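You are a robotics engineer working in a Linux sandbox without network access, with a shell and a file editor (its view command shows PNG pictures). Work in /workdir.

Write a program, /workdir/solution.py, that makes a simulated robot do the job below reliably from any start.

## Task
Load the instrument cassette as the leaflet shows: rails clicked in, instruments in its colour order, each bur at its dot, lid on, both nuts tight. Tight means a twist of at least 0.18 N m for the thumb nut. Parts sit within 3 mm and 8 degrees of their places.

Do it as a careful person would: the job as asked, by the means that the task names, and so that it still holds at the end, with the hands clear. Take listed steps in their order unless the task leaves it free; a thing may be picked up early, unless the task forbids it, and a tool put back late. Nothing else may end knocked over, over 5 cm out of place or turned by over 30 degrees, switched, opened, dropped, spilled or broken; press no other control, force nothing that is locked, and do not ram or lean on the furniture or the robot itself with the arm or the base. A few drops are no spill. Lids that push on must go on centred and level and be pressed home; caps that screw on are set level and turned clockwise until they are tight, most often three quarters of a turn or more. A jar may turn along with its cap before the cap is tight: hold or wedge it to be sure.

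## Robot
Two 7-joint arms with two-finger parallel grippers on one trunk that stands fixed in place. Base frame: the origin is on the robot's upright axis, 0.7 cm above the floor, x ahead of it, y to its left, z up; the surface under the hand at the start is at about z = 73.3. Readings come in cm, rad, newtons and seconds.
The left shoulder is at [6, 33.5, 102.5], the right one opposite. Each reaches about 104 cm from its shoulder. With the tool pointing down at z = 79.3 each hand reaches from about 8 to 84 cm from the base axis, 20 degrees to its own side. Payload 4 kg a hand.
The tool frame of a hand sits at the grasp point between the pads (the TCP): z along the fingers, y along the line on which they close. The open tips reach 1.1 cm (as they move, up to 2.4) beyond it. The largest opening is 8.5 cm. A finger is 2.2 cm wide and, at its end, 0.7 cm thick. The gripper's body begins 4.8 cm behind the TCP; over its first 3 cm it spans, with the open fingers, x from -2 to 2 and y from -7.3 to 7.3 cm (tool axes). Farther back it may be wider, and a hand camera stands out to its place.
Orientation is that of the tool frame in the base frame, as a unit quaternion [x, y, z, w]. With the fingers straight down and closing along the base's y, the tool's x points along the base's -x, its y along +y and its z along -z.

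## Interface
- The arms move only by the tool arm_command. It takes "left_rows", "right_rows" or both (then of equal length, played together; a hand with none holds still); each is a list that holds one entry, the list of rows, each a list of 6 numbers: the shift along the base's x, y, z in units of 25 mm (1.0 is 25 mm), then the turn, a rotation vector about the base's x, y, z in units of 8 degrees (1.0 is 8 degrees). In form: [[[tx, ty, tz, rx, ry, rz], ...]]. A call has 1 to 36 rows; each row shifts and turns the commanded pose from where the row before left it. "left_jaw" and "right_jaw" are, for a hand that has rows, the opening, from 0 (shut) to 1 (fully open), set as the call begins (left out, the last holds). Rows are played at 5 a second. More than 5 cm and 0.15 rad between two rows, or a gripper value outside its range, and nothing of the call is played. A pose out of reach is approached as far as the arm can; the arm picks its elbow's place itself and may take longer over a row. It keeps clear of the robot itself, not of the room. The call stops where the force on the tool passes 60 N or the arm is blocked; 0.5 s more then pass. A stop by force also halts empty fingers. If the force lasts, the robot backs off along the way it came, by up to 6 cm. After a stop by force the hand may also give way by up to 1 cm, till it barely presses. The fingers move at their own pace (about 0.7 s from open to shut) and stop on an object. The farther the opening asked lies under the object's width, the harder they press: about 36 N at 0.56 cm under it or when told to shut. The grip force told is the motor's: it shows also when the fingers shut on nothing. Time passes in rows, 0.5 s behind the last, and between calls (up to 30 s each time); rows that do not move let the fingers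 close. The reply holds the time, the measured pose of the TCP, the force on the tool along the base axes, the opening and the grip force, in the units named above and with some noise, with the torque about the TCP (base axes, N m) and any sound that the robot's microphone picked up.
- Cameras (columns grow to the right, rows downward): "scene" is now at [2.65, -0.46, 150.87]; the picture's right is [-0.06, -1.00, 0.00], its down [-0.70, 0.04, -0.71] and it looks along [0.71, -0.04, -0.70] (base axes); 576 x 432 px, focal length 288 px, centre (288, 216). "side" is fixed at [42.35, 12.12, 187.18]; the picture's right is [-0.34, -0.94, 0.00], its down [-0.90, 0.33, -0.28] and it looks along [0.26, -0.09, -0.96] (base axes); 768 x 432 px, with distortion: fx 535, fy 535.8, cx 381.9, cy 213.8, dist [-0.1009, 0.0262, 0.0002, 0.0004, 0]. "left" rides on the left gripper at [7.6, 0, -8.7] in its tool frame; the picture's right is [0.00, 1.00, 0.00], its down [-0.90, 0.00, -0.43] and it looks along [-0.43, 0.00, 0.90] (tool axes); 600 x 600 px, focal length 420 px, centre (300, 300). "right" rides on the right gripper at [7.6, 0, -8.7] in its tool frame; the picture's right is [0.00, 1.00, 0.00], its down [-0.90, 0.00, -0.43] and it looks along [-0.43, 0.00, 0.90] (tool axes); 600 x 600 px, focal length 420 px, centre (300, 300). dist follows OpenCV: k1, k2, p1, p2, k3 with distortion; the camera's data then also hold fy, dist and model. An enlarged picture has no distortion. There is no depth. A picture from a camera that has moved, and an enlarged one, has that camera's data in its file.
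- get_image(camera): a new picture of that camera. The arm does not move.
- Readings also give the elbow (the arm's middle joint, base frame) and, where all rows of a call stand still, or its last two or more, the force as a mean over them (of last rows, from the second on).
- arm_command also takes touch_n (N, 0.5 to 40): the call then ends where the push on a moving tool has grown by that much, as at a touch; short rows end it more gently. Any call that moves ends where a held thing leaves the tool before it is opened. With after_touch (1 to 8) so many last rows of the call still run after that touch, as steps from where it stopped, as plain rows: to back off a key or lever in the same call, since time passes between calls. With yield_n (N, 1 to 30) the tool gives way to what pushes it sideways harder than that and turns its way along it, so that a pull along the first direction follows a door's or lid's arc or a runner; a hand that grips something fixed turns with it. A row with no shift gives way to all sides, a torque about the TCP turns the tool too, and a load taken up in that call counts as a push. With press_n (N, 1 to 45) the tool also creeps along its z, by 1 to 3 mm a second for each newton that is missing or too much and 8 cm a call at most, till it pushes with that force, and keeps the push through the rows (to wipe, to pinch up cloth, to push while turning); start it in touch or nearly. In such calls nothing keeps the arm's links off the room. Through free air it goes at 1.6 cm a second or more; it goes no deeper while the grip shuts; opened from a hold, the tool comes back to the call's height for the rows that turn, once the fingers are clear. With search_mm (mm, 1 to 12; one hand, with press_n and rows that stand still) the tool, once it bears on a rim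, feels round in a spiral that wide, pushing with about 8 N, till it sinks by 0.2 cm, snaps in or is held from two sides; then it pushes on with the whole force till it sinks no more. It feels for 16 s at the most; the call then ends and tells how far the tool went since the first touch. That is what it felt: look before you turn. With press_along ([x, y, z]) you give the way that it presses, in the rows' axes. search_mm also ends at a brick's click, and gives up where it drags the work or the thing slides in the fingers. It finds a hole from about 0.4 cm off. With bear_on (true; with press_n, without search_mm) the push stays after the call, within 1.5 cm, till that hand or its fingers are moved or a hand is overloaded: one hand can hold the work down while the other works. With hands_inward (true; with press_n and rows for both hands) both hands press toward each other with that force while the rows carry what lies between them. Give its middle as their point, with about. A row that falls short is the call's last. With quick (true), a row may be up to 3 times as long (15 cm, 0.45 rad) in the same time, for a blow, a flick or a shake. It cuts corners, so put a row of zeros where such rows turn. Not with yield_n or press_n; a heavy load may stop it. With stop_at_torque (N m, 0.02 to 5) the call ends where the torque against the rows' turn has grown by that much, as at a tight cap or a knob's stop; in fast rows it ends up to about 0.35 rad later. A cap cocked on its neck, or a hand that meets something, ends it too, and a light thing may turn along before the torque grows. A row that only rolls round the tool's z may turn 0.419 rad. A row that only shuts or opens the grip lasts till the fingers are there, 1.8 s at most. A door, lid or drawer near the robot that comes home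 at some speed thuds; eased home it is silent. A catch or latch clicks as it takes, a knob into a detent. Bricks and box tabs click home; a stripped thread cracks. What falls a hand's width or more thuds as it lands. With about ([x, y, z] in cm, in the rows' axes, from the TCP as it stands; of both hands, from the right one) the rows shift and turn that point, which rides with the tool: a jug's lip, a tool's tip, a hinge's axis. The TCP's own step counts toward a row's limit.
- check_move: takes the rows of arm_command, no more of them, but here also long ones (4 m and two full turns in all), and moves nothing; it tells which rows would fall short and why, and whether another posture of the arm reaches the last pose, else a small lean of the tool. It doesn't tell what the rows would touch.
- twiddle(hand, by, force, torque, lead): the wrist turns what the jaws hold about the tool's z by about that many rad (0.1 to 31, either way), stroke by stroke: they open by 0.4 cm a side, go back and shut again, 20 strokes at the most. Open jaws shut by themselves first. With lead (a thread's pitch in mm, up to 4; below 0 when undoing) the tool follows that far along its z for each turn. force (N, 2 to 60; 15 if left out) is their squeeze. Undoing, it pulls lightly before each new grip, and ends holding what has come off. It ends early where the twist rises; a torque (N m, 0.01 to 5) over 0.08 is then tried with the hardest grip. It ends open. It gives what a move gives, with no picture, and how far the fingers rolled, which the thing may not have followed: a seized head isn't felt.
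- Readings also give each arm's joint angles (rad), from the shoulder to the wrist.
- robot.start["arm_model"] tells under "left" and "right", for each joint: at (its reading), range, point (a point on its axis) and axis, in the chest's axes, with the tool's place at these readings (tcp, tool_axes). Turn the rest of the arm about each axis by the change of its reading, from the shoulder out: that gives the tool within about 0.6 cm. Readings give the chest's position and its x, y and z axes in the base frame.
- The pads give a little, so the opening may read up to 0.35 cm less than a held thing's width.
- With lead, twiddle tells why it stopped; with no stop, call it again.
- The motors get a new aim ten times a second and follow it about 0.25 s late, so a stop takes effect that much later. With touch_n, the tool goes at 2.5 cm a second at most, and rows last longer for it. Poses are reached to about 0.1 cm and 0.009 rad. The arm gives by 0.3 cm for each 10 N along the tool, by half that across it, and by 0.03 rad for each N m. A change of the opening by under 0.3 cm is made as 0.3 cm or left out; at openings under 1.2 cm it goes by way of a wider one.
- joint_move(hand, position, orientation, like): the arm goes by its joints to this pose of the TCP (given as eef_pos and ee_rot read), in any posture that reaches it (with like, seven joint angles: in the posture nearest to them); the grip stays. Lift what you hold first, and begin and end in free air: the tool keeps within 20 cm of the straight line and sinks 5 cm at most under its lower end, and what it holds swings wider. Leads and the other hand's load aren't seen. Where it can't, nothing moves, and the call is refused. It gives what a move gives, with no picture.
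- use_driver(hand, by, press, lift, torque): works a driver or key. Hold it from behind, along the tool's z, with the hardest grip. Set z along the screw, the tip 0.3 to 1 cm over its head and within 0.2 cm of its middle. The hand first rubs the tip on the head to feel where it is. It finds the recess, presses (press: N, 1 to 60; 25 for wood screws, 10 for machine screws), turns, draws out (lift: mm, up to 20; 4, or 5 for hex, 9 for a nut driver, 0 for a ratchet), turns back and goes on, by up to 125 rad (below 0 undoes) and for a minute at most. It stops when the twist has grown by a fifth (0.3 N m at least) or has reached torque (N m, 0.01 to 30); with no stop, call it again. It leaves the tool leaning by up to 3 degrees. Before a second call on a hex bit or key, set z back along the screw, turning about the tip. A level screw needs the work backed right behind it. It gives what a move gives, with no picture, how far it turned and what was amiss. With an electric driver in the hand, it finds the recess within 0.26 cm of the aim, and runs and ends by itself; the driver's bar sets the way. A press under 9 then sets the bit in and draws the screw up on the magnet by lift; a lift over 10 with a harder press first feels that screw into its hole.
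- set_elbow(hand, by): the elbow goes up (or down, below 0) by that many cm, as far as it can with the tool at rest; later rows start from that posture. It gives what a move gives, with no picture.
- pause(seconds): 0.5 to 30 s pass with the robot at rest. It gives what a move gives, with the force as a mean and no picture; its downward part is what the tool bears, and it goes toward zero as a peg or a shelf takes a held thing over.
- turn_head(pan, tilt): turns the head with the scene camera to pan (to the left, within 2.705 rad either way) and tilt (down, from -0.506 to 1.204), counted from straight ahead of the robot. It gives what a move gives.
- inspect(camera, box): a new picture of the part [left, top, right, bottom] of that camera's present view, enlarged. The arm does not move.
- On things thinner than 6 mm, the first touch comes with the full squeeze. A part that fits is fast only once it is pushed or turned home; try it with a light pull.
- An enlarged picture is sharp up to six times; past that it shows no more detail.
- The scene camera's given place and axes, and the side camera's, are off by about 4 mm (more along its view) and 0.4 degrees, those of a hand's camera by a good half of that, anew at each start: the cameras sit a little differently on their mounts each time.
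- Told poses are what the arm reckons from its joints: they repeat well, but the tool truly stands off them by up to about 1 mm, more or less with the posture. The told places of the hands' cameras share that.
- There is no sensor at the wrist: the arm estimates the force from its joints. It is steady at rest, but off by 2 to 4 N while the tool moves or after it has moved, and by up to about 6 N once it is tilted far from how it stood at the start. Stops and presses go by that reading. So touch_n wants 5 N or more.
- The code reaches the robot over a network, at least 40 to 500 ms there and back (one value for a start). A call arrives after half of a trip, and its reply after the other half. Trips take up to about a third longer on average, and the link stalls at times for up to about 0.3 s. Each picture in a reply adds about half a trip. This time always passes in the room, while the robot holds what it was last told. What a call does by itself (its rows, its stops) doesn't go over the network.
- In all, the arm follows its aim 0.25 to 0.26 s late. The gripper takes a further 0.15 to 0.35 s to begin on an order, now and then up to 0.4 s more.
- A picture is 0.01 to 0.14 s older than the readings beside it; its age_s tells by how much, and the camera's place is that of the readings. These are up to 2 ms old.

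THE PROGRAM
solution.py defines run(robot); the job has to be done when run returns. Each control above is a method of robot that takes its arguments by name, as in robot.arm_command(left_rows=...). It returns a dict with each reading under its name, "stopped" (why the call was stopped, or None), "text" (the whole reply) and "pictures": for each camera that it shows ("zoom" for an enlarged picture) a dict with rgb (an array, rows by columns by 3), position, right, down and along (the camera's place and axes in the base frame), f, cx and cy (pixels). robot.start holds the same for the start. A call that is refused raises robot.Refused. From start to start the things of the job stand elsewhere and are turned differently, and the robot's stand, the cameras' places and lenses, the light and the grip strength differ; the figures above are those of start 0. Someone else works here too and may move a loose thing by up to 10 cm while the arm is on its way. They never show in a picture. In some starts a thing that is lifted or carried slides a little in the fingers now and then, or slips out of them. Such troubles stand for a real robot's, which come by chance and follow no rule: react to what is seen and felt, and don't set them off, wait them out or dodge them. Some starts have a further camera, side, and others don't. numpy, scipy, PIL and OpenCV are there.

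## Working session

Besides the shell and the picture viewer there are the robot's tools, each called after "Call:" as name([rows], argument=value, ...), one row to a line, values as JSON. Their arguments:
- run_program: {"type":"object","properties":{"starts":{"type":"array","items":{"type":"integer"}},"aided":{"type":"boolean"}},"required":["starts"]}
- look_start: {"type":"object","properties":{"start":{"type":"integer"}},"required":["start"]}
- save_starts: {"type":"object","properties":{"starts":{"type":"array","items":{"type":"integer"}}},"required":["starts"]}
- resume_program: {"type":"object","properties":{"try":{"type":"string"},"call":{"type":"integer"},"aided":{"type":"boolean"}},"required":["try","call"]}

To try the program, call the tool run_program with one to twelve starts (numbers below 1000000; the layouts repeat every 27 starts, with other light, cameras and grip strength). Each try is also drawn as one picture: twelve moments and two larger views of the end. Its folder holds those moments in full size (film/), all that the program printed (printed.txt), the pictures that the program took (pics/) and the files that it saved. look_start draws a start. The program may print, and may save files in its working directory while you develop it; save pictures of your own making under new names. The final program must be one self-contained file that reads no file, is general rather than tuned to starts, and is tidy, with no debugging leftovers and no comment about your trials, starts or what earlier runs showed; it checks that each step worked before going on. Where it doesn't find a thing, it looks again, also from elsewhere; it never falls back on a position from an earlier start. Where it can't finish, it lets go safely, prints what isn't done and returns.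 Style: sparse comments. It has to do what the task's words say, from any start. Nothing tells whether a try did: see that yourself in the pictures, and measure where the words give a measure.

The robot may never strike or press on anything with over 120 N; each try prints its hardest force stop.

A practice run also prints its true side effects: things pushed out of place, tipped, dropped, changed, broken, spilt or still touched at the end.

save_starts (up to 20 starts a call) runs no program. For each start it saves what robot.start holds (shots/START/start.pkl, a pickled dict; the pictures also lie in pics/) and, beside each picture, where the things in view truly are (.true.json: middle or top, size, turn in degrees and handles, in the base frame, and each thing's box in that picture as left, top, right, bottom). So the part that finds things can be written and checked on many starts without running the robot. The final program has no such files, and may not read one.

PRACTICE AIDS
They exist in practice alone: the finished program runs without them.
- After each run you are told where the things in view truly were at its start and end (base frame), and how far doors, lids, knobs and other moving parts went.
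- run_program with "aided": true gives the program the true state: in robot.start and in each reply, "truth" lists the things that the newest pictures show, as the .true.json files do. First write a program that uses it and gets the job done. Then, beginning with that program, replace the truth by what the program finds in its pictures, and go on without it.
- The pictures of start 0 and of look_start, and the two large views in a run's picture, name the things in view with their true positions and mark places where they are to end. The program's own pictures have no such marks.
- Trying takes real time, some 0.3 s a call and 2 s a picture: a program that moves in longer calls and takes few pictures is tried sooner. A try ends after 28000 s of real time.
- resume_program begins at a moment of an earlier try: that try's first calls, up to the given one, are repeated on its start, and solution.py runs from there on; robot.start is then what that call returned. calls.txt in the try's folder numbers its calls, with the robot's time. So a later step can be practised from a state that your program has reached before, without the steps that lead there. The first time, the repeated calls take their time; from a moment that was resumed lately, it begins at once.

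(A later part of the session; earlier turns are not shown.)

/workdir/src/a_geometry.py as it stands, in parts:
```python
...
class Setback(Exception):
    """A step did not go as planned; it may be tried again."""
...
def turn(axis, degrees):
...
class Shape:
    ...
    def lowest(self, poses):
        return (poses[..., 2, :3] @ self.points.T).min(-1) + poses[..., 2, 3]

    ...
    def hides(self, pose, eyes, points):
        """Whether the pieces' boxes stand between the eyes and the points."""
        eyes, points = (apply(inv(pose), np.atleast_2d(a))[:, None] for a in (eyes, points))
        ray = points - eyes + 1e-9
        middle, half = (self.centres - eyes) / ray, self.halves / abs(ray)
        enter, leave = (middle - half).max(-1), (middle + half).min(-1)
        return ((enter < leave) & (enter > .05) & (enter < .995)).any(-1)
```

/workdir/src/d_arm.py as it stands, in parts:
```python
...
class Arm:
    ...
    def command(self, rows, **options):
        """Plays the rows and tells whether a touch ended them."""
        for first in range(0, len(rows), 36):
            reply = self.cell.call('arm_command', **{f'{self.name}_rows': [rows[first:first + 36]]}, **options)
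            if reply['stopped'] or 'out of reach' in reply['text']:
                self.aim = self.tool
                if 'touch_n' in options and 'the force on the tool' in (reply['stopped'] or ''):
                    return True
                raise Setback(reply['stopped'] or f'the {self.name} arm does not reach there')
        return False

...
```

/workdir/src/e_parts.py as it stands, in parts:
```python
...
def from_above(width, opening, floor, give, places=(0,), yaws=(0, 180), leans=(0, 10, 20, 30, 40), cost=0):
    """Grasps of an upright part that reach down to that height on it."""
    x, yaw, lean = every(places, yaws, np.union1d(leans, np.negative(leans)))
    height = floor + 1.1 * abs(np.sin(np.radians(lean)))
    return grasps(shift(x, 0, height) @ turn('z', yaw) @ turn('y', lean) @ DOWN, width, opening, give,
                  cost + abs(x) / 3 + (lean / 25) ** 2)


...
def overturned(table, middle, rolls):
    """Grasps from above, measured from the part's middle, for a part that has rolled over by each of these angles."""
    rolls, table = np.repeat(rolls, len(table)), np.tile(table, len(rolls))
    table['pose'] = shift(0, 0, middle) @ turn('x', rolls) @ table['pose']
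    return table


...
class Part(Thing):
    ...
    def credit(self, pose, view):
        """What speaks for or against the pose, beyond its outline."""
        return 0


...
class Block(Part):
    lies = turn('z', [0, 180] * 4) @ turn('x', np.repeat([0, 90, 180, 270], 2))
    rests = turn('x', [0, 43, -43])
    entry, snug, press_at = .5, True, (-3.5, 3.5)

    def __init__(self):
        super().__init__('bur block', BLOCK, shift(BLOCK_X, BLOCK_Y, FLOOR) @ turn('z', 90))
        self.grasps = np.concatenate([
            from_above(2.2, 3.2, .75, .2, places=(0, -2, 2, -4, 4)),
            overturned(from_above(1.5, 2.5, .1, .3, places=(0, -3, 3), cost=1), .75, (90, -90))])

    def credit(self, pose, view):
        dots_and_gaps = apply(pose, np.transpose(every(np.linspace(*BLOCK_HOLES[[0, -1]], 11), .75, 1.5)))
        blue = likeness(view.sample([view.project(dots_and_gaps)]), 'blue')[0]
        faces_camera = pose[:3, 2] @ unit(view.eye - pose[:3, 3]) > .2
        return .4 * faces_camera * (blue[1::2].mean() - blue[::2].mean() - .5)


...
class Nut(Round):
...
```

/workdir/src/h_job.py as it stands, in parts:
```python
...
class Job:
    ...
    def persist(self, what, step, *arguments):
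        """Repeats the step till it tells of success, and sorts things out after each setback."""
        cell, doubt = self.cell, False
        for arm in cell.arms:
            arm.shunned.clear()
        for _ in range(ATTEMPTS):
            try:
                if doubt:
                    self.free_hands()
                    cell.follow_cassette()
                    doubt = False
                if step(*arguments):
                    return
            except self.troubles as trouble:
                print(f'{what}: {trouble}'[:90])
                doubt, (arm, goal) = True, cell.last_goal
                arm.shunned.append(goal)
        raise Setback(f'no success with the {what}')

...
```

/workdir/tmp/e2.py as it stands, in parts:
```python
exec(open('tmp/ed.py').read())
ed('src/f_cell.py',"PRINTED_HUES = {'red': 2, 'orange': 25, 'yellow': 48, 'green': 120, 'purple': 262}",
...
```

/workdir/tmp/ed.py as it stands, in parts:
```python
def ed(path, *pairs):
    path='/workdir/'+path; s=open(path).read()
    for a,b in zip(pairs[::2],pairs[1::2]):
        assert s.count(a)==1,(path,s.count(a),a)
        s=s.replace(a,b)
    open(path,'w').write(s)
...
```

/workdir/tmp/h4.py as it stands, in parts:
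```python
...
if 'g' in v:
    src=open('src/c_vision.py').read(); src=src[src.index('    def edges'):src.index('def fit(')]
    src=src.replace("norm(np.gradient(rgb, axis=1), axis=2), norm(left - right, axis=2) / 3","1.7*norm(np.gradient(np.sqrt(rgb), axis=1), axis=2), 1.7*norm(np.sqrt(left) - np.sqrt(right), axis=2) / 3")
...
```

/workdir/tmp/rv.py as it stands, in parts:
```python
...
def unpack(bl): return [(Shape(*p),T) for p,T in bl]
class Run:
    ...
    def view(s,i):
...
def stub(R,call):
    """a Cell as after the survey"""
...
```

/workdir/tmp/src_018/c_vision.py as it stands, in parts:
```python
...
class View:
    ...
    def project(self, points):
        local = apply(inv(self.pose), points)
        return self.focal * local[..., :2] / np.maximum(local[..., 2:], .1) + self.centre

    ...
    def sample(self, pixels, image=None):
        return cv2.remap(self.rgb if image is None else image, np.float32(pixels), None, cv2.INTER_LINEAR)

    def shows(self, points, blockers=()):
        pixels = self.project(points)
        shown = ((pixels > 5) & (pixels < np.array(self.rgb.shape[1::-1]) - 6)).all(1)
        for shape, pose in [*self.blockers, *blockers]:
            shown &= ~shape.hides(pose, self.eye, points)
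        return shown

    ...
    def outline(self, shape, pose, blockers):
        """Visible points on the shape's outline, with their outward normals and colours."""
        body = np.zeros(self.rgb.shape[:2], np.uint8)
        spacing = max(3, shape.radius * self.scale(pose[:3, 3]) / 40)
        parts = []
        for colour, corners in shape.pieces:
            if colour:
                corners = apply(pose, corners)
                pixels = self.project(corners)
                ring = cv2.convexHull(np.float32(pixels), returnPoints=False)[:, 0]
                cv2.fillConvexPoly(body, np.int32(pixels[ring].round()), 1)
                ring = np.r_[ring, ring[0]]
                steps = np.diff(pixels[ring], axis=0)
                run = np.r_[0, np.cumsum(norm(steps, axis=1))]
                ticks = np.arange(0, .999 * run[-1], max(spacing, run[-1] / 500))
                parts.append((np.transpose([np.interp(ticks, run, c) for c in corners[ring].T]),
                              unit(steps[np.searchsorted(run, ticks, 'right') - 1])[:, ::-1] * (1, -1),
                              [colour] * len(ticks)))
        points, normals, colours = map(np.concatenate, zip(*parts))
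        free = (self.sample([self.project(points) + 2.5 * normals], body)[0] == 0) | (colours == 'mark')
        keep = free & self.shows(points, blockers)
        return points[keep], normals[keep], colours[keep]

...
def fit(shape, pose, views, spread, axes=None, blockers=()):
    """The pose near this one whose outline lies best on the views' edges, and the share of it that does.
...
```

View /workdir/tmp/o.png

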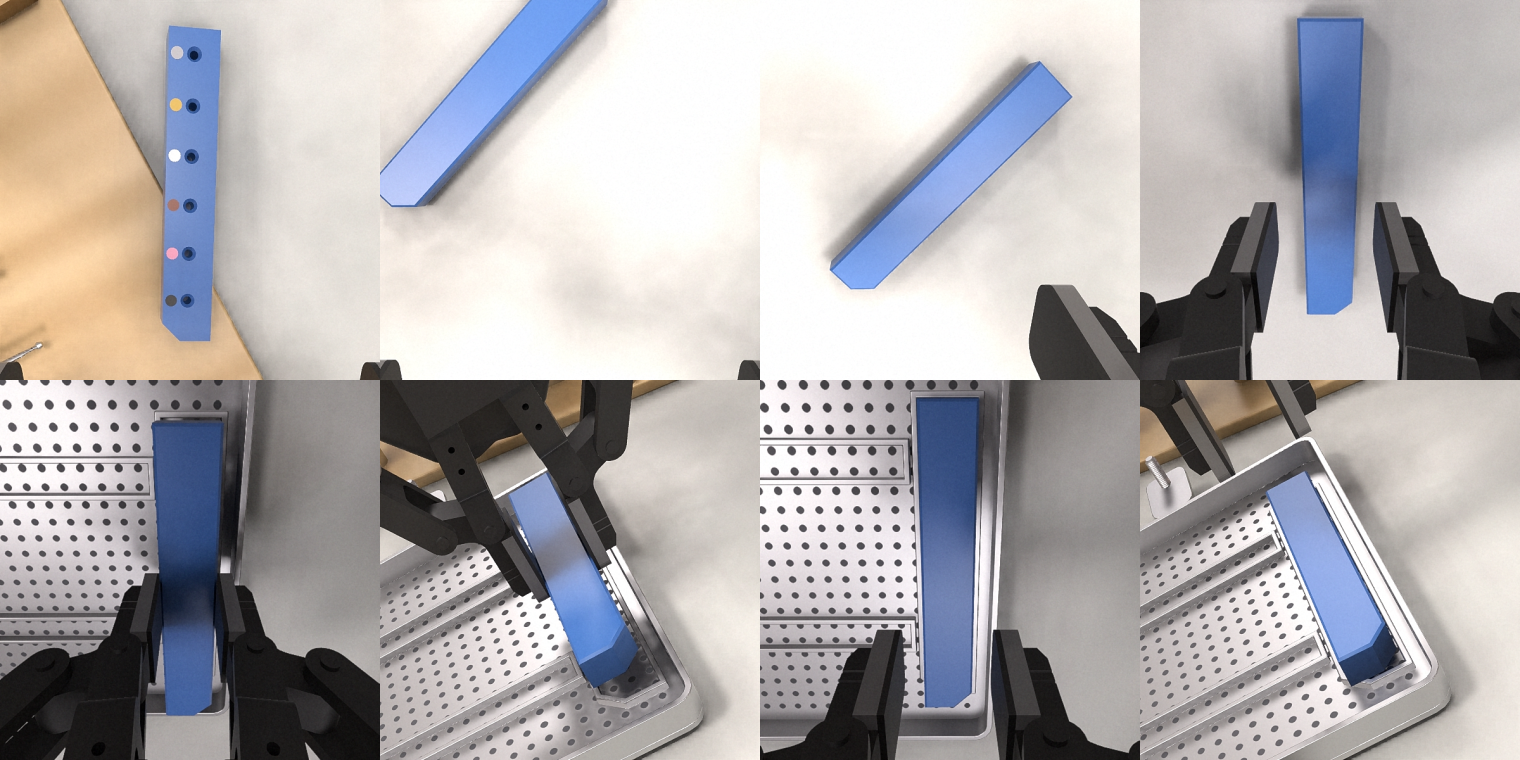

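```bash
cd /workdir && cat src/g_plan.py src/a_geometry.py
```

```text
# ---------------------------------------------------------------- choosing grasps

MARGIN, HOVER, RELEASE = .12, 2.5, .4


@dataclass
class Plan:
    cost: float
    arm: Arm
    grasp: np.void
    tool: np.ndarray                              # where the hand takes the part
    goal: np.ndarray                              # where the part goes
    final: bool = True                            # whether that is its seat


class Planner:
    def __init__(self, cell, part):
        self.cell, self.part = cell, part
        self.obstacles = cell.obstacles(part, cell.cassette if part.snug else None)

    def clear(self, tools, opening, margin=MARGIN):
        hand, tools = gripper(opening), raised(tools, MARGIN + .01)
        free = hand.lowest(tools) > self.cell.table + margin
        for obstacle in self.obstacles:
            free[free] = hand.gap(tools[free], *obstacle) > margin
        return free

    @staticmethod
    def effort(arm, tools):
        lean = np.degrees(np.arccos(np.clip(-tools[:, 2, 2], -1, 1)))
        effort = (lean / 55) ** 4 + np.maximum(0, -arm.side * tools[:, 1, 3] / 25) ** 2
        possible = (lean < 72) & (norm(arm.wrist(tools), axis=1) < FARTHEST)
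        effort[~possible] = np.inf
        effort[possible] += arm.posture(tools[possible])[1]
        return effort

    def picks(self, arm, pose):
        """The grasps by which the arm can take the part at that pose, each as deep as it goes."""
        table = self.part.grasps.copy()
        tools = pose @ table['pose']
        table['cost'] += self.effort(arm, tools) + 8 * tools[:, 2, 1] ** 2
        pending, done = np.isfinite(table['cost']) & (abs(tools[:, 2, 1]) < .6), np.zeros(len(table), bool)
        for share in (0, .25, .5, .75, 1):
            for opening in np.unique(table['opening'][pending]):
                tried = np.flatnonzero(pending & (table['opening'] == opening))
                higher = raised(tools[tried], share * table['give'][tried])
                free = self.clear(higher, opening)
                table['pose'][tried[free]] = inv(pose) @ higher[free]
                table['cost'][tried[free]] += 2 * share ** 2
                pending[tried[free]], done[tried[free]] = False, True
        return table[done]

    def prospects(self, pose):
        """How well the part can be taken at that pose: up to 1 for each kind of grasp."""
        picks = np.concatenate([self.picks(arm, pose) for arm in self.cell.arms])
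        return sum(1 / (1 + picks['cost'][picks['width'] == width].min()) for width in np.unique(picks['width']))

    def carry(self, arm, pose, picks, goals, coaxial=False):
        """The best way of taking the part by one of the picks and letting go of it at one of the goals."""
        if coaxial:
            picks = picks[picks['pose'][:, 2, 2] < -.999]
        pick, goal = every(np.arange(len(picks)), np.arange(len(goals)))
        tools = goals[goal] @ picks['pose'][pick]
        costs = picks['cost'][pick] + self.effort(arm, tools) + 5 * np.maximum(0, arm.side * tools[:, 1, 2]) ** 2
        order = np.argsort(costs)[:np.isfinite(costs).sum()]
        for first in range(0, len(order), 40):
            batch = order[first:first + 40]
            widths, free = picks['width'][pick[batch]], np.zeros(len(batch), bool)
            for width in np.unique(widths):
                free[widths == width] = self.clear(tools[batch[widths == width]], width + RELEASE)
            if free.any():
                i = batch[free][0]
                return Plan(costs[i], arm, picks[pick[i]], pose @ picks['pose'][pick[i]], goals[goal[i]])
        return None

    def direct(self, pose):
        """The best plan that takes the part from that pose to its seat."""
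        part = self.part
        goals = raised(self.cell.cassette.pose @ part.seat, part.let_go) @ part.symmetries
        plans = [self.carry(arm, pose, self.picks(arm, pose), goals, isinstance(part, Nut)) for arm in self.cell.arms]
        return min(filter(None, plans), key=lambda plan: plan.cost, default=None)

    def free_places(self):
        """Bare places of the table in front of the work, nearest first."""
        cell, radius = self.cell, self.part.shape.radius
        front = min(board.centre[0] for board in cell.boards) - 16 - radius
        x, y = every((front, front - 3), cell.cassette.centre[1] + np.arange(-30, 31, 10))
        places = shift(x, y, cell.table)
        room = Shape((None, box(radius + 1, radius + 1, (0, 3))))
        for obstacle in cell.obstacles(self.part):
            places = places[room.gap(places, *obstacle) > 0]
        places = places[np.unique(places[:, 1, 3], return_index=True)[1]]
        return sorted(places, key=lambda place: apart(place, self.part.pose)[0] + apart(place, cell.cassette.pose)[0])

    def staged(self, pose):
        """The best plan that puts the part down where it can then be taken to its seat."""
        part, best = self.part, None
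        picks = [(arm, self.picks(arm, pose)) for arm in self.cell.arms]
        for place in self.free_places():
            for (rank, rest), yaw in itertools.product(enumerate(part.rests), ALL_ROUND[::3]):
                resting = turn('z', yaw) @ rest @ shift(*-part.shape.middle)
                resting = place @ raised(resting, -part.shape.lowest(resting))
                goals = resting @ (part.symmetries if isinstance(part, Round) else np.eye(4)[None])
                plans = [self.carry(arm, pose, table, raised(goals, .05)) for arm, table in picks]
                plan = min(filter(None, plans), key=lambda plan: plan.cost, default=None)
                if plan and (not best or plan.cost + rank < best.cost):
                    onward = plan if part.seat is None else self.direct(resting)
                    plan.cost += rank + 2 + (onward.cost if onward else 50 - 5 * self.prospects(resting))
                    plan.final = False
                    best = plan if not best or plan.cost < best.cost else best
            if best and best.cost < 30:
                break
        return best

    def best(self):
        plans = [self.direct(self.part.pose)]
        if not plans[0] or plans[0].cost > 4:
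            plans.append(self.staged(self.part.pose))
        return min(filter(None, plans), key=lambda plan: plan.cost, default=None)

    def stroke(self):
        """The arm, and the two ends of a stroke of its shut fingers, that rolls the part toward the open."""
        part, options = self.part, []
        radius = part.shape.halves[0, 1]
        top = shift(*apply(part.pose, part.shape.centres)[0] + radius * UP) @ turn('z', heading(part.pose[:3, part.long_axis]))
        lead, along, tilt, yaw, lean = every(np.arange(-.3, .5, .1), (0, -.4, .4), (0, -10, 10, -20, 20), (0, 180),
                                             (0, -15, 15, -30, 30, -40, 40))
        for arm, way in itertools.product(self.cell.arms, (1, -1)):
            def rolled(pose, distance):
                return top @ shift(0, way * distance, 0) @ inv(top) @ pose

            distance = lead + .6
            starts = (top @ turn('x', tilt) @ shift(along, -way * lead, 0) @ turn('z', yaw) @ turn('y', lean) @ DOWN
                      @ shift(-.8 * np.sign(lean), 0, -fingertip(0)))
            ends = rolled(starts, 2 * distance)
            costs = np.maximum(self.effort(arm, starts), self.effort(arm, ends))
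            costs += abs(along) + abs(tilt) / 10 + abs(lean) / 30 - 2 * distance
            costs[~(self.clear(starts, 0, .03) & self.clear(ends, 0, .03))] = np.inf
            track = rolled(raised(part.pose, .4), np.array([.5, 1, 1.5, 2]))
            free = np.min([part.shape.gap(track, *obstacle) for obstacle in self.obstacles], axis=0) > -.1
            for place in part.dead_ends:
                free &= norm((apply(track, [part.shape.middle])[:, 0] - place)[:, :2], axis=1) > .4
            free = np.cumprod(free)
            costs -= free.sum() + 3 * max(clear and self.prospects(raised(pose, -.4)) for clear, pose in zip(free, track))
            options.append((costs.min(), arm, starts[costs.argmin()], ends[costs.argmin()]))
        cost, *stroke = min(options, key=lambda option: option[0])
        if not part.rolls or abs(part.pose[2, part.long_axis]) > .7 or np.isinf(cost):
            raise Setback(f'there is no way to grip the {part.name}')
        part.dead_ends.append(part.centre)
        return stroke
"""Loads the instrument cassette as its leaflet shows.

Lengths are in cm, angles in degrees (joints in rad), poses are 4x4 matrices in the base frame.
"""
import contextlib
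import copy
import itertools
import re
from dataclasses import dataclass

import cv2
import numpy as np
from scipy import ndimage
from scipy.optimize import least_squares, linear_sum_assignment
from scipy.spatial import cKDTree
from scipy.spatial.transform import Rotation, Slerp

inv, norm = np.linalg.inv, np.linalg.norm
UP = np.array([0, 0, 1.])


class Setback(Exception):
    """A step did not go as planned; it may be tried again."""


# ---------------------------------------------------------------- geometry

def shift(x, y, z):
    offset = np.stack(np.broadcast_arrays(x, y, z), -1)
    pose = np.tile(np.eye(4), offset.shape[:-1] + (1, 1))
    pose[..., :3, 3] = offset
    return pose


def turn(axis, degrees):
    angle = np.radians(degrees)
    i, j = {'x': (1, 2), 'y': (2, 0), 'z': (0, 1)}[axis]
    pose = shift(0 * angle, 0, 0)
    pose[..., i, i] = pose[..., j, j] = np.cos(angle)
    pose[..., j, i], pose[..., i, j] = np.sin(angle), -np.sin(angle)
    return pose


def frame(rotation, place):
    pose = shift(*np.moveaxis(np.asarray(place), -1, 0))
    pose[..., :3, :3] = rotation.as_matrix()
    return pose


def nudge(step):
    """The pose for a shift and a rotation vector, six numbers in all."""
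    return frame(Rotation.from_rotvec(step[3:], degrees=True), step[:3])


def raised(pose, height):
    return shift(0, 0, height) @ pose


def apply(pose, points):
    return np.asarray(points) @ pose[..., :3, :3].swapaxes(-1, -2) + pose[..., None, :3, 3]


def unit(vectors):
    return vectors / (norm(vectors, axis=-1, keepdims=True) + 1e-9)


def heading(vector):
    return np.degrees(np.arctan2(vector[1], vector[0]))


def levelled(pose):
    return shift(*pose[:3, 3]) @ turn('z', heading(pose[:3, 0]))


def apart(a, b):
    """Distance and angle between poses."""
    cosine = ((a[..., :3, :3] * b[..., :3, :3]).sum((-1, -2)) - 1) / 2
    return norm(a[..., :3, 3] - b[..., :3, 3], axis=-1), np.degrees(np.arccos(np.clip(cosine, -1, 1)))


def every(*choices):
    return [grid.ravel() for grid in np.meshgrid(*choices, indexing='ij')]


DOWN = turn('x', 180)


def box(x, y, z):
    """Corners of a box; each extent is a pair of bounds or half a width."""
    return np.array(list(itertools.product(*((-a, a) if np.isscalar(a) else a for a in (x, y, z)))), float)


def lathe(*profile, sides=24):
    """Points of a body of revolution about z, from pairs of height and radius."""
    angles = np.arange(sides) * 2 * np.pi / sides
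    return np.array([(r * np.cos(a), r * np.sin(a), z) for z, r in profile for a in angles])


class Shape:
    """A rigid body of convex pieces, each a colour and its corner points."""

    def __init__(self, *pieces):
        self.pieces = pieces
        self.points = np.vstack([points for _, points in pieces])
        low, high = (np.array([bound(points, 0) for _, points in pieces]) for bound in (np.min, np.max))
        self.centres, self.halves = (high + low) / 2, (high - low) / 2
        self.middle, self.radius = (high.max(0) + low.min(0)) / 2, norm(high.max(0) - low.min(0)) / 2

    def lowest(self, poses):
        return (poses[..., 2, :3] @ self.points.T).min(-1) + poses[..., 2, 3]

    def gap(self, poses, other, other_pose):
        """Clearance from another shape at each pose, by separating axes of the pieces' boxes."""
        gaps = norm(apply(poses, [self.middle])[:, 0] - apply(other_pose, [other.middle]), axis=1)
        gaps -= self.radius + other.radius
        near = gaps < 5
        u, v = np.broadcast_arrays(poses[near, :3, :3].swapaxes(1, 2), other_pose[:3, :3].T)
        axes = unit(np.concatenate([u, v, np.cross(u[:, :, None], v[:, None]).reshape(-1, 9, 3) + 1e-6], 1))
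        spans = []
        for shape, pose in ((self, poses[near]), (other, other_pose)):
            local = axes @ pose[..., :3, :3]
            spans.append(np.float32([local @ shape.centres.T + axes @ pose[..., :3, 3:], abs(local) @ shape.halves.T]))
        a, b = spans[0][..., None], spans[1][..., None, :]
        gaps[near] = (abs(a[0] - b[0]) - a[1] - b[1]).max(1).min((1, 2))
        return gaps

    def hides(self, pose, eyes, points):
        """Whether the pieces' boxes stand between the eyes and the points."""
        eyes, points = (apply(inv(pose), np.atleast_2d(a))[:, None] for a in (eyes, points))
        ray = points - eyes + 1e-9
        middle, half = (self.centres - eyes) / ray, self.halves / abs(ray)
        enter, leave = (middle - half).max(-1), (middle + half).min(-1)
        return ((enter < leave) & (enter > .05) & (enter < .995)).any(-1)
```

```bash
cd /workdir && cat > tmp/e1.py <<'E'
exec(open('tmp/ed.py').read())
ed('src/e_parts.py',
"    rests = turn('x', [0, 43, -43])\n","    rests = turn('x', [0, 43, -43, 0, 0]) @ turn('y', [0, 0, 0, 72, -72])\n",
'''places=(0, -3, 3), cost=1), .75, (90, -90))])
''','''places=(0, -3, 3), leans=(0, 15), cost=1), .75, (90, -90)),
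            overturned(from_above(2.2, 3.2, -.4, .3, places=(-5, 5), leans=(45,), cost=1), .75, (180,))])
''')
ed('src/c_vision.py',
'''        free = (self.sample([self.project(points) + 2.5 * normals], body)[0] == 0) | (colours == 'mark')
        keep = free & self.shows(points, blockers)
''','''        outermost = self.sample([self.project(points) + 2.5 * normals], body)[0] == 0
        keep = np.where(colours == 'mark', ~shape.hides(pose, self.eye, points), outermost) & self.shows(points, blockers)
''')
E
python3 tmp/e1.py; cat > tmp/t1.py <<'E'
exec(open('tmp/rv.py').read())
B=Block() if sys.argv[1]=='b' else Nut('n',0)
for name in sys.argv[2:]:
    R=Run(name); groups={}
    for n,f in enumerate(R.F):
        if 'shape' in f and f['shape'][0][0]=='blue' and len(f['shape'])==len(B.shape.pieces) and (tuple(f['spread'])==B.spread or f['spread'][2]==.4):
            groups.setdefault((f['call'],tuple(v['id'] for v in f['views'])),[]).append(n)
    out=[]
    for (call,ids),ns in list(groups.items())[:8]:
        views=[R.view(v) for v in R.F[ns[0]]['views']]; table=stub(R,max(call,22)).table
        res=[]
        for n in ns:
            f=R.F[n]
            pose,share=fit(B.shape,f['pose'],views,f['spread'],f['axes'],unpack(f['blockers']))
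            cr=np.mean([B.credit(pose,v) for v in views])-.07*np.clip(abs(B.shape.lowest(pose) - table - .4) - .8, 0, 2)
            if share>.6: res.append((share+cr,share,cr,pose))
        res.sort(key=lambda r:-r[0])
        if not res: out.append('none'); continue
        tilt=lambda p:np.degrees(np.arccos(np.clip(p[2,2],-1,1)))
        other=[r for r in res if r[3][:3,2]@res[0][3][:3,2]<.8]
        out.append('%dv %.2f@%d'%(len(ids),res[0][0],tilt(res[0][3]))+('/%.2f@%d'%(other[0][0],tilt(other[0][3])) if other else ''))
    print(name,' | '.join(out),flush=True)
E
(python3 tmp/t1.py b 037_start3 037_start1 037_start6 037_start8 018_start39 018_start50 > tmp/o1.txt &  python3 tmp/t1.py n $(ls runs | grep -E '^(018|037)') > tmp/o2.txt; wait); cat tmp/o1.txt tmp/o2.txt
```

```text
037_start3 1v 1.12@9/0.89@102 | 1v 1.14@0/0.91@179 | 2v 1.06@2/0.77@176 | 1v 1.00@95/0.99@84 | 2v 0.98@89/0.82@90 | 1v 0.99@178/0.55@1 | 2v 0.97@178/0.77@108 | 1v 0.99@177/0.91@112
037_start1 1v 1.12@7/0.95@114 | 1v 1.19@8/0.92@172 | 2v 1.13@5/0.89@174 | 1v 1.00@178/0.92@103 | 2v 0.99@179/0.74@89
037_start6 1v 1.13@13/0.91@95 | 1v 1.19@0/0.91@179 | 2v 1.16@1/0.86@178 | 1v 0.99@89/0.96@90 | 2v 1.06@90/0.95@89 | 1v 1.19@0/0.92@179 | 2v 1.20@1/0.92@178
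037_start8 1v 0.71@79/0.71@170 | 1v 1.02@8/0.93@97 | 1v 1.20@6/0.97@175 | 2v 1.13@6/0.93@174 | 1v 1.00@89/0.72@90 | 2v 1.05@90/0.81@89 | 1v 1.20@0/0.92@179 | 2v 1.20@1/0.92@178
018_start39 1v 1.10@6/0.93@112 | 1v 1.20@8/0.92@172 | 2v 1.17@4/0.91@175 | 1v 1.20@3/0.92@179 | 2v 1.20@0/0.92@179
018_start50 none | 1v 1.15@8/0.92@99 | 1v 1.20@0/0.91@179 | 2v 1.06@1/0.75@179
018_start30 1v 1.07@2/0.95@175
018_start33 1v 1.07@0/0.93@175 | 1v 0.84@1/0.70@173 | 2v 0.84@0/0.57@176 | 1v 0.83@0/0.66@176 | 2v 0.83@0/0.57@177
018_start36 1v 1.06@4/1.00@174 | 1v 0.83@4/0.62@176 | 2v 0.76@1/0.48@177 | 1v 0.92@2/0.64@177 | 2v 0.80@2
018_start39 1v 1.07@0/1.00@174
018_start40 1v 1.07@0/0.96@174 | 1v 0.80@1/0.65@176 | 2v 0.81@0/0.52@178 | 1v 0.80@1/0.63@176 | 2v 0.82@0/0.55@177
018_start42 1v 1.06@2/0.97@176 | 1v 0.92@2/0.61@178 | 2v 0.90@0/0.57@175 | 1v 0.88@4/0.65@172 | 2v 0.78@0/0.52@177
018_start43 1v 1.07@1/0.99@176 | 1v 0.89@3/0.61@175 | 2v 0.92@0/0.52@177 | 1v 0.86@2/0.73@176 | 2v 0.82@1/0.49@176
018_start45 1v 1.05@0/0.99@175 | 1v 0.82@1/0.70@175 | 2v 0.84@0/0.50@178 | 1v 0.82@1/0.67@178 | 2v 0.83@0/0.52@178
018_start46 1v 1.07@0/0.98@176 | 1v 0.85@4/0.64@175 | 2v 0.79@0/0.55@179 | 1v 0.87@1/0.65@176 | 2v 0.81@0/0.51@179 | 1v 0.84@2/0.66@179 | 2v 0.87@0/0.65@176
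018_start50 1v 1.07@1/0.99@176 | 1v 0.83@2/0.62@177 | 2v 0.82@0/0.53@177 | 1v 0.87@2/0.70@174 | 2v 0.79@1/0.52@178
018_start52 1v 1.05@2/1.00@175
018_start55 1v 1.04@0/1.00@175 | 1v 0.86@2/0.62@178 | 2v 0.82@1/0.51@178 | 1v 0.93@2/0.59@175 | 2v 0.89@0/0.50@178
037_start1 1v 1.07@2/0.95@176 | 1v 0.81@3/0.65@176 | 2v 0.81@0/0.47@176 | 1v 0.95@176/0.68@79 | 2v 0.77@179 | 1v 0.95@82 | 2v 0.84@83 | 1v 0.91@177/0.91@0
037_start3 1v 1.07@1/0.93@176 | 1v 0.90@3/0.71@175 | 2v 0.79@0/0.53@176 | 1v 0.99@76/0.75@174 | 1v 0.96@78 | 2v 0.97@78 | 1v 0.84@2/0.71@179 | 2v 0.72@0/0.56@175
037_start6 1v 1.05@1/1.00@177 | 1v 0.80@1/0.65@178 | 2v 0.82@0/0.53@175 | 1v 0.93@78 | 2v 0.89@79 | 1v 0.86@3/0.82@176 | 2v 0.73@2/0.52@176
037_start8 1v 1.07@1/0.96@174 | 1v 0.88@0/0.68@178 | none | 1v 1.07@1/0.98@77 | 1v 0.84@1/0.69@177 | 2v 0.83@1/0.53@177 | 1v 0.98@79/0.60@2 | 1v 0.80@82
```

```bash
cd /workdir && cat > tmp/e1.py <<'E'
exec(open('tmp/ed.py').read())
ed('src/d_arm.py',
"raise Setback(reply['stopped'] or f'the {self.name} arm does not reach there')",
"raise Setback(f'the {self.name} arm ' + ('was stopped' if reply['stopped'] else 'does not reach there'))")
ed('src/h_job.py',"print(f'{what}: {trouble}'[:90])","print(f'{what}: {trouble}')")
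E
python3 tmp/e1.py; ./build.sh final; (time python3 tmp/f2.py) 2>&1 | tail -12 | cut -c1-200; ./build.sh exp/tumble.py; cat build.sh; cat tmp/end.py tmp/end2.py tmp/sum.py
```

```text
19 .      .      rrs.   p.     r.     p.     .      p.     12
20 p.     p.     .      e.     s.     rs.    s.     .      9
21 .      .      .      s.     .      .      .      p.     4
22 p.     p.     .      s.     s.     s.     s.     .      8
23 .      p.     .      .      .      s.     p.     p.     5
24 .      .      .      p.     rs.    s.     s.     p.     9
25 p.     .      .      p.     .      rs.    e.     .      7
26 p.     .      s.     s.     .      .      .      .      4

real	2m43.120s
user	2m39.213s
sys	0m2.322s
#!/bin/sh
# ./build.sh            -> dev build of the real run();  ./build.sh exp/x.py -> dev build with experiment's run();  ./build.sh final
cd /workdir
if [ "$1" = final ]; then cat src/[a-z]_*.py > solution.py
else (cat src/[a-z]_*.py exp/dev.py $1; echo; echo 'run = guarded(run)') > solution.py; fi
python3 -c "compile(open('solution.py').read(),'solution.py','exec')"
exec(open('tmp/rv.py').read())
for d in sorted(glob.glob(f'runs/{sys.argv[1]}_start*')):
    R=Run(d[5:]); T=R.truth(); c=T['instrument cassette'][0]
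    lid=T['cassette lid'][0]
    yaw=c['yaw']+90
    yaw=(yaw+90)%180-90
    C=shift(*c['centre'][:2],c['foot_top_z'][0])@turn('z',yaw); o=[]
    for name in ['silicone rail','bur block','packing spatula','edge lifter','groove file','small curette','blunt probe','cassette lid']:
        for t in sorted(T[name],key=lambda t:t['centre'][1]):
            p=apply(inv(C),[t['centre']])[0]; o.append(f"{p[0]:.1f},{p[1]:+.2f},{p[2]:.1f},{(t['yaw']-c['yaw']+45)%90-45:.0f}")
    print(d[-7:],*o,sep=' | ')
print([(n,T[n][0]['size']) for n in ['packing spatula','edge lifter','groove file','small curette','blunt probe']])
exec(open('tmp/rv.py').read())
A=[]
for d in sorted(glob.glob(f'runs/{sys.argv[1]}_start*')):
    R=Run(d[5:]); o=[]
    for col in ('orange','purple','green','yellow','red'):
        ns=[n for n,f in enumerate(R.F) if 'shape' in f and f['shape'][0][0]==col and f['spread']==(.1,.1,.25,1.5,1.5,.5)]; e=[]
        for n in ns[-2:]:
            g=[f for f in R.F[:n] if 'grid' in f][-1]['pose']; T=R.truth(R.F[n]['call']); c=T['instrument cassette'][0]
            C=shift(*c['centre'][:2],0)@turn('z',heading(g[:3,0]))
            e+=[(inv(g)@R.F[n]['out'][0])[1,3],apply(inv(C),[T[NAMES[col+' instrument']][0]['centre']])[0,1]]
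        o.append(' '.join(f'{x:+.2f}' for x in e)); A.append(e)
    print(d[-7:],*o,sep=' | ')
A=np.array(A); print(A.mean(0),A.std(0),(A[:,0]-A[:,1]).std(),(A[:,0]-A[:,2]).std(),(A[:,2]-A[:,3]).std())
# one line per start: per part: seconds, events
import sys,re,glob
for d in sorted(glob.glob(f'/workdir/runs/{sys.argv[1]}*'),key=lambda d:int(d.split('start')[1])):
    out=[];cur=None;t=0;t0=0;ev=[]
    def flush():
        if cur: out.append(f"{cur}:{t-t0}[{' '.join(ev)}]")
    last=''
    for l in open(d+'/out.txt'):
        m=re.match(r' *#(\d+) (\d+)s',l)
        if m: t=int(m[2]); n=m[1]
        m=re.match(r' *> load (.*)',l)
        if m:
            w=m[1].split(); nm=w[0][:3]+(w[1][0].upper() if len(w)>1 else '')
            if nm!=cur: flush();cur=nm;t0=t;ev=[]
        m=re.search(r'heard: (\w+)',l)
        if m: ev.append({'snap':'*'}.get(m[1],m[1]))
        m=re.match(r' *< check (\S+)',l)
        if m: ev.append(m[1].replace('0.','.'))
        m=re.match(r' *< twist (\S+)',l)
        if m: ev.append('tw'+m[1].replace('0.','.'))
        m=re.match(r' *> (put_down|push_home|roll|set_aside|search|tighten)\b',l)
        if m: ev.append(m[1][:4].upper().strip('_'))
        if '!! Setback' in l and '!! Setback' not in last: ev.append(f'!#{n}'+re.sub(r'the |stopped in row.*?: ','',l.split('Setback')[1])[:34].rstrip()+'!')
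        if 'Traceback' in l: ev.append('CRASH')
        last=l
    flush(); print('==',d.split('/')[-1],t,' '.join(out))
```

Call:
run_program(starts=[1,3,6,8,2,5], aided=true)

```text
start 1: the program ran to its end; ended at 655 s after 256 calls; force stops 0; side effects: none; picture: runs/038_start1/film.png
truly, at the start (base frame, cm): instrument cassette middle [61.2, 10.3, 75.1], turned -78.0 degrees; tapered bur middle [72.5, -17.9, 74.6], turned -166.0 degrees; diamond bur middle [73.7, -35.1, 75.8], turned -92.0 degrees; ceramic bur middle [77.8, -27.8, 73.6], turned 33.0 degrees; coarse sanding bur middle [74.2, -22.5, 75.9], turned -92.0 degrees; fine sanding bur middle [74.5, -14.1, 75.8], turned -92.0 degrees; polishing bur middle [74.0, -26.7, 75.9], turned -92.0 degrees; bur block middle [62.3, -38.6, 74.7], turned 148.0 degrees; blunt probe middle [60.0, -20.6, 75.3], turned -92.0 degrees; small curette middle [68.0, -20.8, 75.3], turned -92.0 degrees; groove file middle [52.0, -20.3, 75.3], turned -92.0 degrees; edge lifter middle [64.0, -20.7, 75.3], turned -92.0 degrees; packing spatula middle [56.0, -20.4, 75.3], turned -92.0 degrees; cassette lid middle [70.8, 40.4, 76.6], turned -93.0 degrees; silicone rail middle [55.0, 44.6, 75.0], turned -3.0 degrees; silicone rail middle [59.8, 44.4, 75.0], turned -3.0 degrees
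truly, at the end (base frame, cm): instrument cassette middle [61.2, 10.4, 75.1], turned -79.0 degrees; tapered bur middle [74.1, -19.7, 74.6], turned -165.0 degrees; diamond bur middle [75.7, -36.8, 75.8], turned -91.0 degrees; ceramic bur middle [79.5, -27.5, 73.6], turned -148.0 degrees; coarse sanding bur middle [75.9, -24.3, 75.9], turned -91.0 degrees; fine sanding bur middle [76.0, -15.9, 75.8], turned -91.0 degrees; polishing bur middle [75.8, -28.5, 75.9], turned -91.0 degrees; bur block middle [66.9, 11.1, 74.5], turned -79.0 degrees; blunt probe middle [61.7, -22.6, 75.3], turned -91.0 degrees; small curette middle [69.7, -22.8, 75.3], turned -91.0 degrees; groove file middle [53.6, -22.5, 75.3], turned -91.0 degrees; edge lifter middle [65.7, -22.7, 75.3], turned -91.0 degrees; packing spatula middle [57.6, -22.4, 75.3], turned -91.0 degrees; cassette lid middle [61.2, 10.3, 77.6], turned -79.0 degrees; silicone rail middle [55.0, 44.6, 75.0], turned -3.0 degrees; silicone rail middle [60.3, 6.1, 74.7], turned -79.0 degrees
dropped bur block [([38.9, -8.1, 74.4], 90)]
dropped right rail [([55.0, 44.6, 75.0], 0), ([42.5, 24.2, 73.9], 90)]
dropped left nut []

start 3: the program ran to its end; ended at 186 s after 87 calls; force stops 0; side effects: none; picture: runs/038_start3/film.png
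truly, at the start (base frame, cm): instrument cassette middle [57.2, -2.7, 76.6], turned -101.0 degrees; tapered bur middle [75.3, -30.2, 75.5], turned 39.0 degrees; diamond bur middle [72.7, -51.0, 77.3], turned 80.0 degrees; ceramic bur middle [68.1, -47.4, 76.0], turned 91.0 degrees; coarse sanding bur middle [69.9, -34.4, 76.3], turned -173.0 degrees; fine sanding bur middle [69.4, -27.3, 76.2], turned -7.0 degrees; polishing bur middle [68.2, -41.2, 76.1], turned -124.0 degrees; bur block middle [57.1, -48.4, 76.4], turned 9.0 degrees; blunt probe middle [57.9, -35.4, 76.8], turned -90.0 degrees; small curette middle [65.9, -35.4, 76.8], turned -90.0 degrees; groove file middle [49.9, -35.3, 76.8], turned -90.0 degrees; edge lifter middle [61.9, -35.4, 76.8], turned -90.0 degrees; packing spatula middle [53.9, -35.3, 76.8], turned -90.0 degrees; cassette lid middle [69.3, 28.1, 78.2], turned -89.0 degrees; silicone rail middle [53.2, 31.3, 76.5], turned 1.0 degrees; silicone rail middle [56.3, 33.7, 76.2], turned -6.0 degrees
truly, at the end (base frame, cm): instrument cassette middle [57.2, -2.7, 76.6], turned -101.0 degrees; diamond bur middle [74.4, -51.9, 77.3], turned 80.0 degrees; ceramic bur middle [69.8, -48.3, 76.0], turned 91.0 degrees; coarse sanding bur middle [71.6, -35.3, 76.3], turned -173.0 degrees; fine sanding bur middle [71.8, -28.4, 76.2], turned -7.0 degrees; bur block middle [62.8, -4.2, 76.1], turned -101.0 degrees; blunt probe middle [59.5, -36.3, 76.8], turned -90.0 degrees; small curette middle [67.6, -36.3, 76.8], turned -90.0 degrees; groove file middle [51.5, -36.2, 76.8], turned -91.0 degrees; edge lifter middle [63.5, -36.3, 76.8], turned -90.0 degrees; packing spatula middle [55.5, -36.3, 76.8], turned -90.0 degrees; cassette lid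 middle [69.3, 28.1, 78.2], turned -89.0 degrees; silicone rail middle [53.2, 31.3, 76.5], turned 1.0 degrees; silicone rail middle [56.3, 33.7, 76.2], turned -6.0 degrees; thumb nut middle [53.4, 17.9, 77.6], turned -179.0 degrees; thumb nut middle [58.4, 17.9, 77.6], turned -179.0 degrees
dropped bur block [([33.8, -18.6, 75.9], 90)]
^^^^^^^^
  File "solution.py", line 1965, in drop
    j.take(part, plan); arm = plan.arm
    ~~~~~~^^^^^^^^^^^^
  File "solution.py", line 1934, in g
    try: r = f(s, *a, **k)
             ~^^^^^^^^^^^^
  File "solution.py", line 1540, in take
    cell, arm, grasp = self.cell, plan.arm, plan.grasp
                                  ^^^^^^^^
AttributeError: 'NoneType' object has no attribute 'arm'

start 6: the program ran to its end; ended at 188 s after 95 calls; force stops 0; side effects: none; picture: runs/038_start6/film.png
truly, at the start (base frame, cm): instrument cassette middle [56.8, 16.4, 74.8], turned -62.0 degrees; tapered bur middle [69.8, -10.4, 74.3], turned -153.0 degrees; diamond bur middle [82.3, -28.7, 73.5], turned 1.0 degrees; ceramic bur middle [70.3, -23.4, 74.2], turned 168.0 degrees; coarse sanding bur middle [69.5, -14.6, 74.5], turned -7.0 degrees; fine sanding bur middle [75.0, -5.5, 73.9], turned 89.0 degrees; polishing bur middle [72.9, -19.5, 75.6], turned -87.0 degrees; bur block middle [59.0, -28.5, 74.6], turned 3.0 degrees; blunt probe middle [58.4, -14.7, 75.0], turned -87.0 degrees; small curette middle [66.4, -14.3, 75.0], turned -87.0 degrees; groove file middle [50.4, -15.1, 75.0], turned -87.0 degrees; edge lifter middle [62.4, -14.5, 75.0], turned -87.0 degrees; packing spatula middle [54.4, -14.9, 75.0], turned -87.0 degrees; cassette lid middle [62.9, 48.0, 76.4], turned -85.0 degrees;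 silicone rail middle [41.7, 55.0, 74.2], turned 147.0 degrees; silicone rail middle [51.5, 50.6, 74.7], turned 5.0 degrees
truly, at the end (base frame, cm): instrument cassette middle [56.8, 16.4, 74.8], turned -62.0 degrees; coarse sanding bur middle [70.5, -14.7, 74.5], turned -5.0 degrees; bur block middle [62.0, 18.8, 74.3], turned -62.0 degrees; blunt probe middle [59.4, -15.1, 75.0], turned -85.0 degrees; small curette middle [66.8, -14.7, 75.3], turned -76.0 degrees; groove file middle [51.6, -16.0, 75.0], turned -85.0 degrees; edge lifter middle [63.0, -15.3, 75.3], turned -78.0 degrees; packing spatula middle [55.4, -15.4, 75.0], turned -85.0 degrees; cassette lid middle [62.9, 48.0, 76.4], turned -85.0 degrees; silicone rail middle [41.7, 55.0, 74.2], turned 147.0 degrees; silicone rail middle [38.4, 40.5, 73.6], turned -127.0 degrees; thumb nut middle [47.8, 36.8, 75.8], turned -175.0 degrees; thumb nut middle [52.8, 37.2, 75.8], turned -175.0 degrees; cassette left board middle [57.7, 47.6, 73.9], turned -85.0 degrees; cassette right board middle [62.7, -18.3, 74.0], turned -85.0 degrees; cassette leaflet middle [87.9, 17.4, 86.3], turned -88.0 degrees
dropped bur block [([33.4, -3.1, 73.8], 0)]
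drop: the left arm does not reach there
^^^^^^^^
  File "solution.py", line 1965, in drop
    j.take(part, plan); arm = plan.arm
    ~~~~~~^^^^^^^^^^^^
  File "solution.py", line 1934, in g
    try: r = f(s, *a, **k)
             ~^^^^^^^^^^^^
  File "solution.py", line 1540, in take
    cell, arm, grasp = self.cell, plan.arm, plan.grasp
                                  ^^^^^^^^
AttributeError: 'NoneType' object has no attribute 'arm'

start 8: the program ran to its end; ended at 942 s after 433 calls; force stops 0; side effects: none; picture: runs/038_start8/film.png
truly, at the start (base frame, cm): instrument cassette middle [53.4, -8.6, 76.1], turned -105.0 degrees; tapered bur middle [70.0, -33.4, 75.6], turned 2.0 degrees; diamond bur middle [68.6, -47.4, 75.6], turned -4.0 degrees; ceramic bur middle [72.3, -45.9, 76.9], turned -91.0 degrees; coarse sanding bur middle [74.2, -39.3, 75.8], turned 175.0 degrees; fine sanding bur middle [74.7, -30.1, 75.7], turned 0.0 degrees; polishing bur middle [72.4, -41.7, 76.9], turned -91.0 degrees; bur block middle [56.5, -53.0, 75.8], turned 142.0 degrees; blunt probe middle [58.3, -35.9, 76.3], turned -91.0 degrees; small curette middle [66.3, -36.0, 76.3], turned -91.0 degrees; groove file middle [50.3, -35.8, 76.3], turned -91.0 degrees; edge lifter middle [62.3, -36.0, 76.3], turned -91.0 degrees; packing spatula middle [54.3, -35.9, 76.3], turned -91.0 degrees; cassette lid middle [67.6, 22.0, 77.7], turned -95.0 degrees; silicone rail middle [43.6, 36.1, 74.9], turned -16.0 degrees; silicone rail middle [56.8, 26.4, 76.0], turned -5.0 degrees
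truly, at the end (base frame, cm): instrument cassette middle [53.5, -8.5, 76.1], turned -105.0 degrees; tapered bur middle [70.0, -33.4, 75.6], turned 2.0 degrees; diamond bur middle [68.6, -47.4, 75.6], turned -4.0 degrees; coarse sanding bur middle [74.2, -39.3, 75.8], turned 175.0 degrees; fine sanding bur middle [74.7, -30.1, 75.7], turned 0.0 degrees; bur block middle [59.0, -10.4, 75.6], turned -105.0 degrees; blunt probe middle [58.3, -35.9, 76.3], turned -91.0 degrees; small curette middle [66.3, -36.0, 76.3], turned -91.0 degrees; groove file middle [50.3, -35.8, 76.3], turned -91.0 degrees; edge lifter middle [62.3, -36.0, 76.3], turned -91.0 degrees; packing spatula middle [53.7, -36.7, 76.5], turned -82.0 degrees; cassette lid middle [53.5, -8.6, 78.7], turned -105.0 degrees; silicone rail middle [43.6, 36.1, 74.9], turned -16.0 degrees; silicone rail middle [50.8, -11.9, 75.7], turned 75.0 degrees; thumb nut middle [52.5, 14.8, 77.1], turned 173.0 degrees; thumb nut middle [56.6, 3.2, 78.4], turned 8.0 degrees
dropped bur block [([35.8, -24.1, 75.1], 180)]
bur block: the bur block is no longer where it was
drop: the left arm was stopped
dropped right rail [([43.6, 36.1, 74.9], 90), ([40.4, 11.8, 74.9], 90)]
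dropped left nut [([52.5, 14.8, 77.1], 0), ([42.8, 1.5, 75.3], 78)]

start 2: the program ran to its end; ended at 685 s after 244 calls; force stops 0; side effects: none; picture: runs/038_start2/film.png
truly, at the start (base frame, cm): instrument cassette middle [53.9, 2.6, 75.4], turned -88.0 degrees; tapered bur middle [76.6, -21.2, 74.1], turned 19.0 degrees; diamond bur middle [71.5, -41.6, 74.9], turned 177.0 degrees; ceramic bur middle [70.1, -34.7, 74.7], turned 44.0 degrees; coarse sanding bur middle [71.1, -27.5, 75.0], turned 180.0 degrees; fine sanding bur middle [73.4, -20.4, 76.1], turned -90.0 degrees; polishing bur middle [75.9, -31.8, 74.9], turned -150.0 degrees; bur block middle [61.3, -44.7, 75.1], turned 38.0 degrees; blunt probe middle [59.3, -27.5, 75.6], turned -90.0 degrees; small curette middle [67.3, -27.4, 75.6], turned -90.0 degrees; groove file middle [51.3, -27.5, 75.6], turned -90.0 degrees; edge lifter middle [63.3, -27.4, 75.6], turned -90.0 degrees; packing spatula middle [55.3, -27.5, 75.6], turned -90.0 degrees; cassette lid middle [67.0, 33.5, 76.9], turned -90.0 degrees; silicone rail middle [46.6, 38.6, 74.8], turned -179.0 degrees; silicone rail middle [55.8, 36.9, 75.3], turned 0.0 degrees
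truly, at the end (base frame, cm): instrument cassette middle [53.8, 2.8, 75.4], turned -88.0 degrees; tapered bur middle [78.1, -21.1, 74.1], turned -177.0 degrees; diamond bur middle [73.3, -42.0, 74.9], turned 178.0 degrees; ceramic bur middle [71.4, -35.2, 74.7], turned 45.0 degrees; coarse sanding bur middle [72.3, -27.9, 75.0], turned -179.0 degrees; fine sanding bur middle [74.5, -20.8, 76.1], turned -88.0 degrees; polishing bur middle [77.2, -32.1, 74.9], turned -149.0 degrees; bur block middle [59.6, 2.6, 74.8], turned -88.0 degrees; blunt probe middle [60.5, -28.1, 75.6], turned -88.0 degrees; small curette middle [68.5, -27.9, 75.6], turned -89.0 degrees; groove file middle [52.5, -28.3, 75.6], turned -88.0 degrees; edge lifter middle [64.5, -28.0, 75.6], turned -88.0 degrees; packing spatula middle [56.5, -28.4, 75.6], turned -89.0 degrees; cassette lid middle [53.9, 2.7, 77.9], turned -88.0 degrees; silicone rail middle [46.6, 38.6, 74.8], turned -179.0 degrees; silicone rail middle [52.3, -1.3, 75.0], turned -88.0 degrees
dropped bur block [([38.6, -17.4, 74.3], 0)]
dropped right rail [([46.6, 38.6, 74.8], 93), ([42.2, 26.7, 74.2], 90)]
dropped left nut []

start 5: the program ran to its end; ended at 668 s after 280 calls; force stops 0; side effects: none; picture: runs/038_start5/film.png
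truly, at the start (base frame, cm): instrument cassette middle [62.8, -0.3, 75.5], turned -110.0 degrees; tapered bur middle [71.9, -27.4, 75.0], turned 169.0 degrees; diamond bur middle [72.2, -44.5, 76.2], turned -100.0 degrees; ceramic bur middle [74.7, -39.9, 74.9], turned 8.0 degrees; coarse sanding bur middle [71.3, -32.2, 75.1], turned 48.0 degrees; fine sanding bur middle [71.9, -23.1, 75.0], turned -36.0 degrees; polishing bur middle [71.7, -36.7, 75.0], turned -25.0 degrees; bur block middle [58.1, -41.9, 75.2], turned -10.0 degrees; blunt probe middle [60.5, -28.3, 75.7], turned -100.0 degrees; small curette middle [68.4, -29.6, 75.7], turned -100.0 degrees; groove file middle [52.6, -27.0, 75.7], turned -100.0 degrees; edge lifter middle [64.4, -29.0, 75.7], turned -100.0 degrees; packing spatula middle [56.5, -27.6, 75.7], turned -100.0 degrees; cassette lid middle [73.6, 30.3, 77.0], turned -98.0 degrees; silicone rail middle [52.4, 34.2, 74.8], turned 172.0 degrees; silicone rail middle [63.0, 35.3, 75.4], turned -8.0 degrees
truly, at the end (base frame, cm): instrument cassette middle [62.8, -0.2, 75.5], turned -110.0 degrees; tapered bur middle [71.9, -27.4, 75.0], turned 169.0 degrees; diamond bur middle [72.2, -44.5, 76.2], turned -100.0 degrees; ceramic bur middle [74.7, -39.9, 74.9], turned 8.0 degrees; coarse sanding bur middle [71.3, -32.2, 75.1], turned 48.0 degrees; fine sanding bur middle [71.9, -23.1, 75.0], turned -36.0 degrees; polishing bur middle [71.7, -36.7, 75.0], turned -25.0 degrees; bur block middle [68.1, -2.6, 74.9], turned -110.0 degrees; blunt probe middle [60.5, -28.3, 75.7], turned -100.0 degrees; small curette middle [68.4, -29.6, 75.7], turned -100.0 degrees; groove file middle [52.6, -27.0, 75.7], turned -100.0 degrees; edge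 lifter middle [64.4, -29.0, 75.7], turned -100.0 degrees; packing spatula middle [56.5, -27.6, 75.7], turned -100.0 degrees; cassette lid middle [62.9, -0.3, 78.1], turned -110.0 degrees; silicone rail middle [52.4, 34.2, 74.8], turned 172.0 degrees; silicone rail middle [59.8, -3.4, 75.1], turned 70.0 degrees
dropped bur block [([40.3, -20.9, 81.1], 91)]
dropped right rail [([52.4, 34.2, 74.8], 91), ([40.4, 18.8, 74.3], 90)]
dropped left nut []
```

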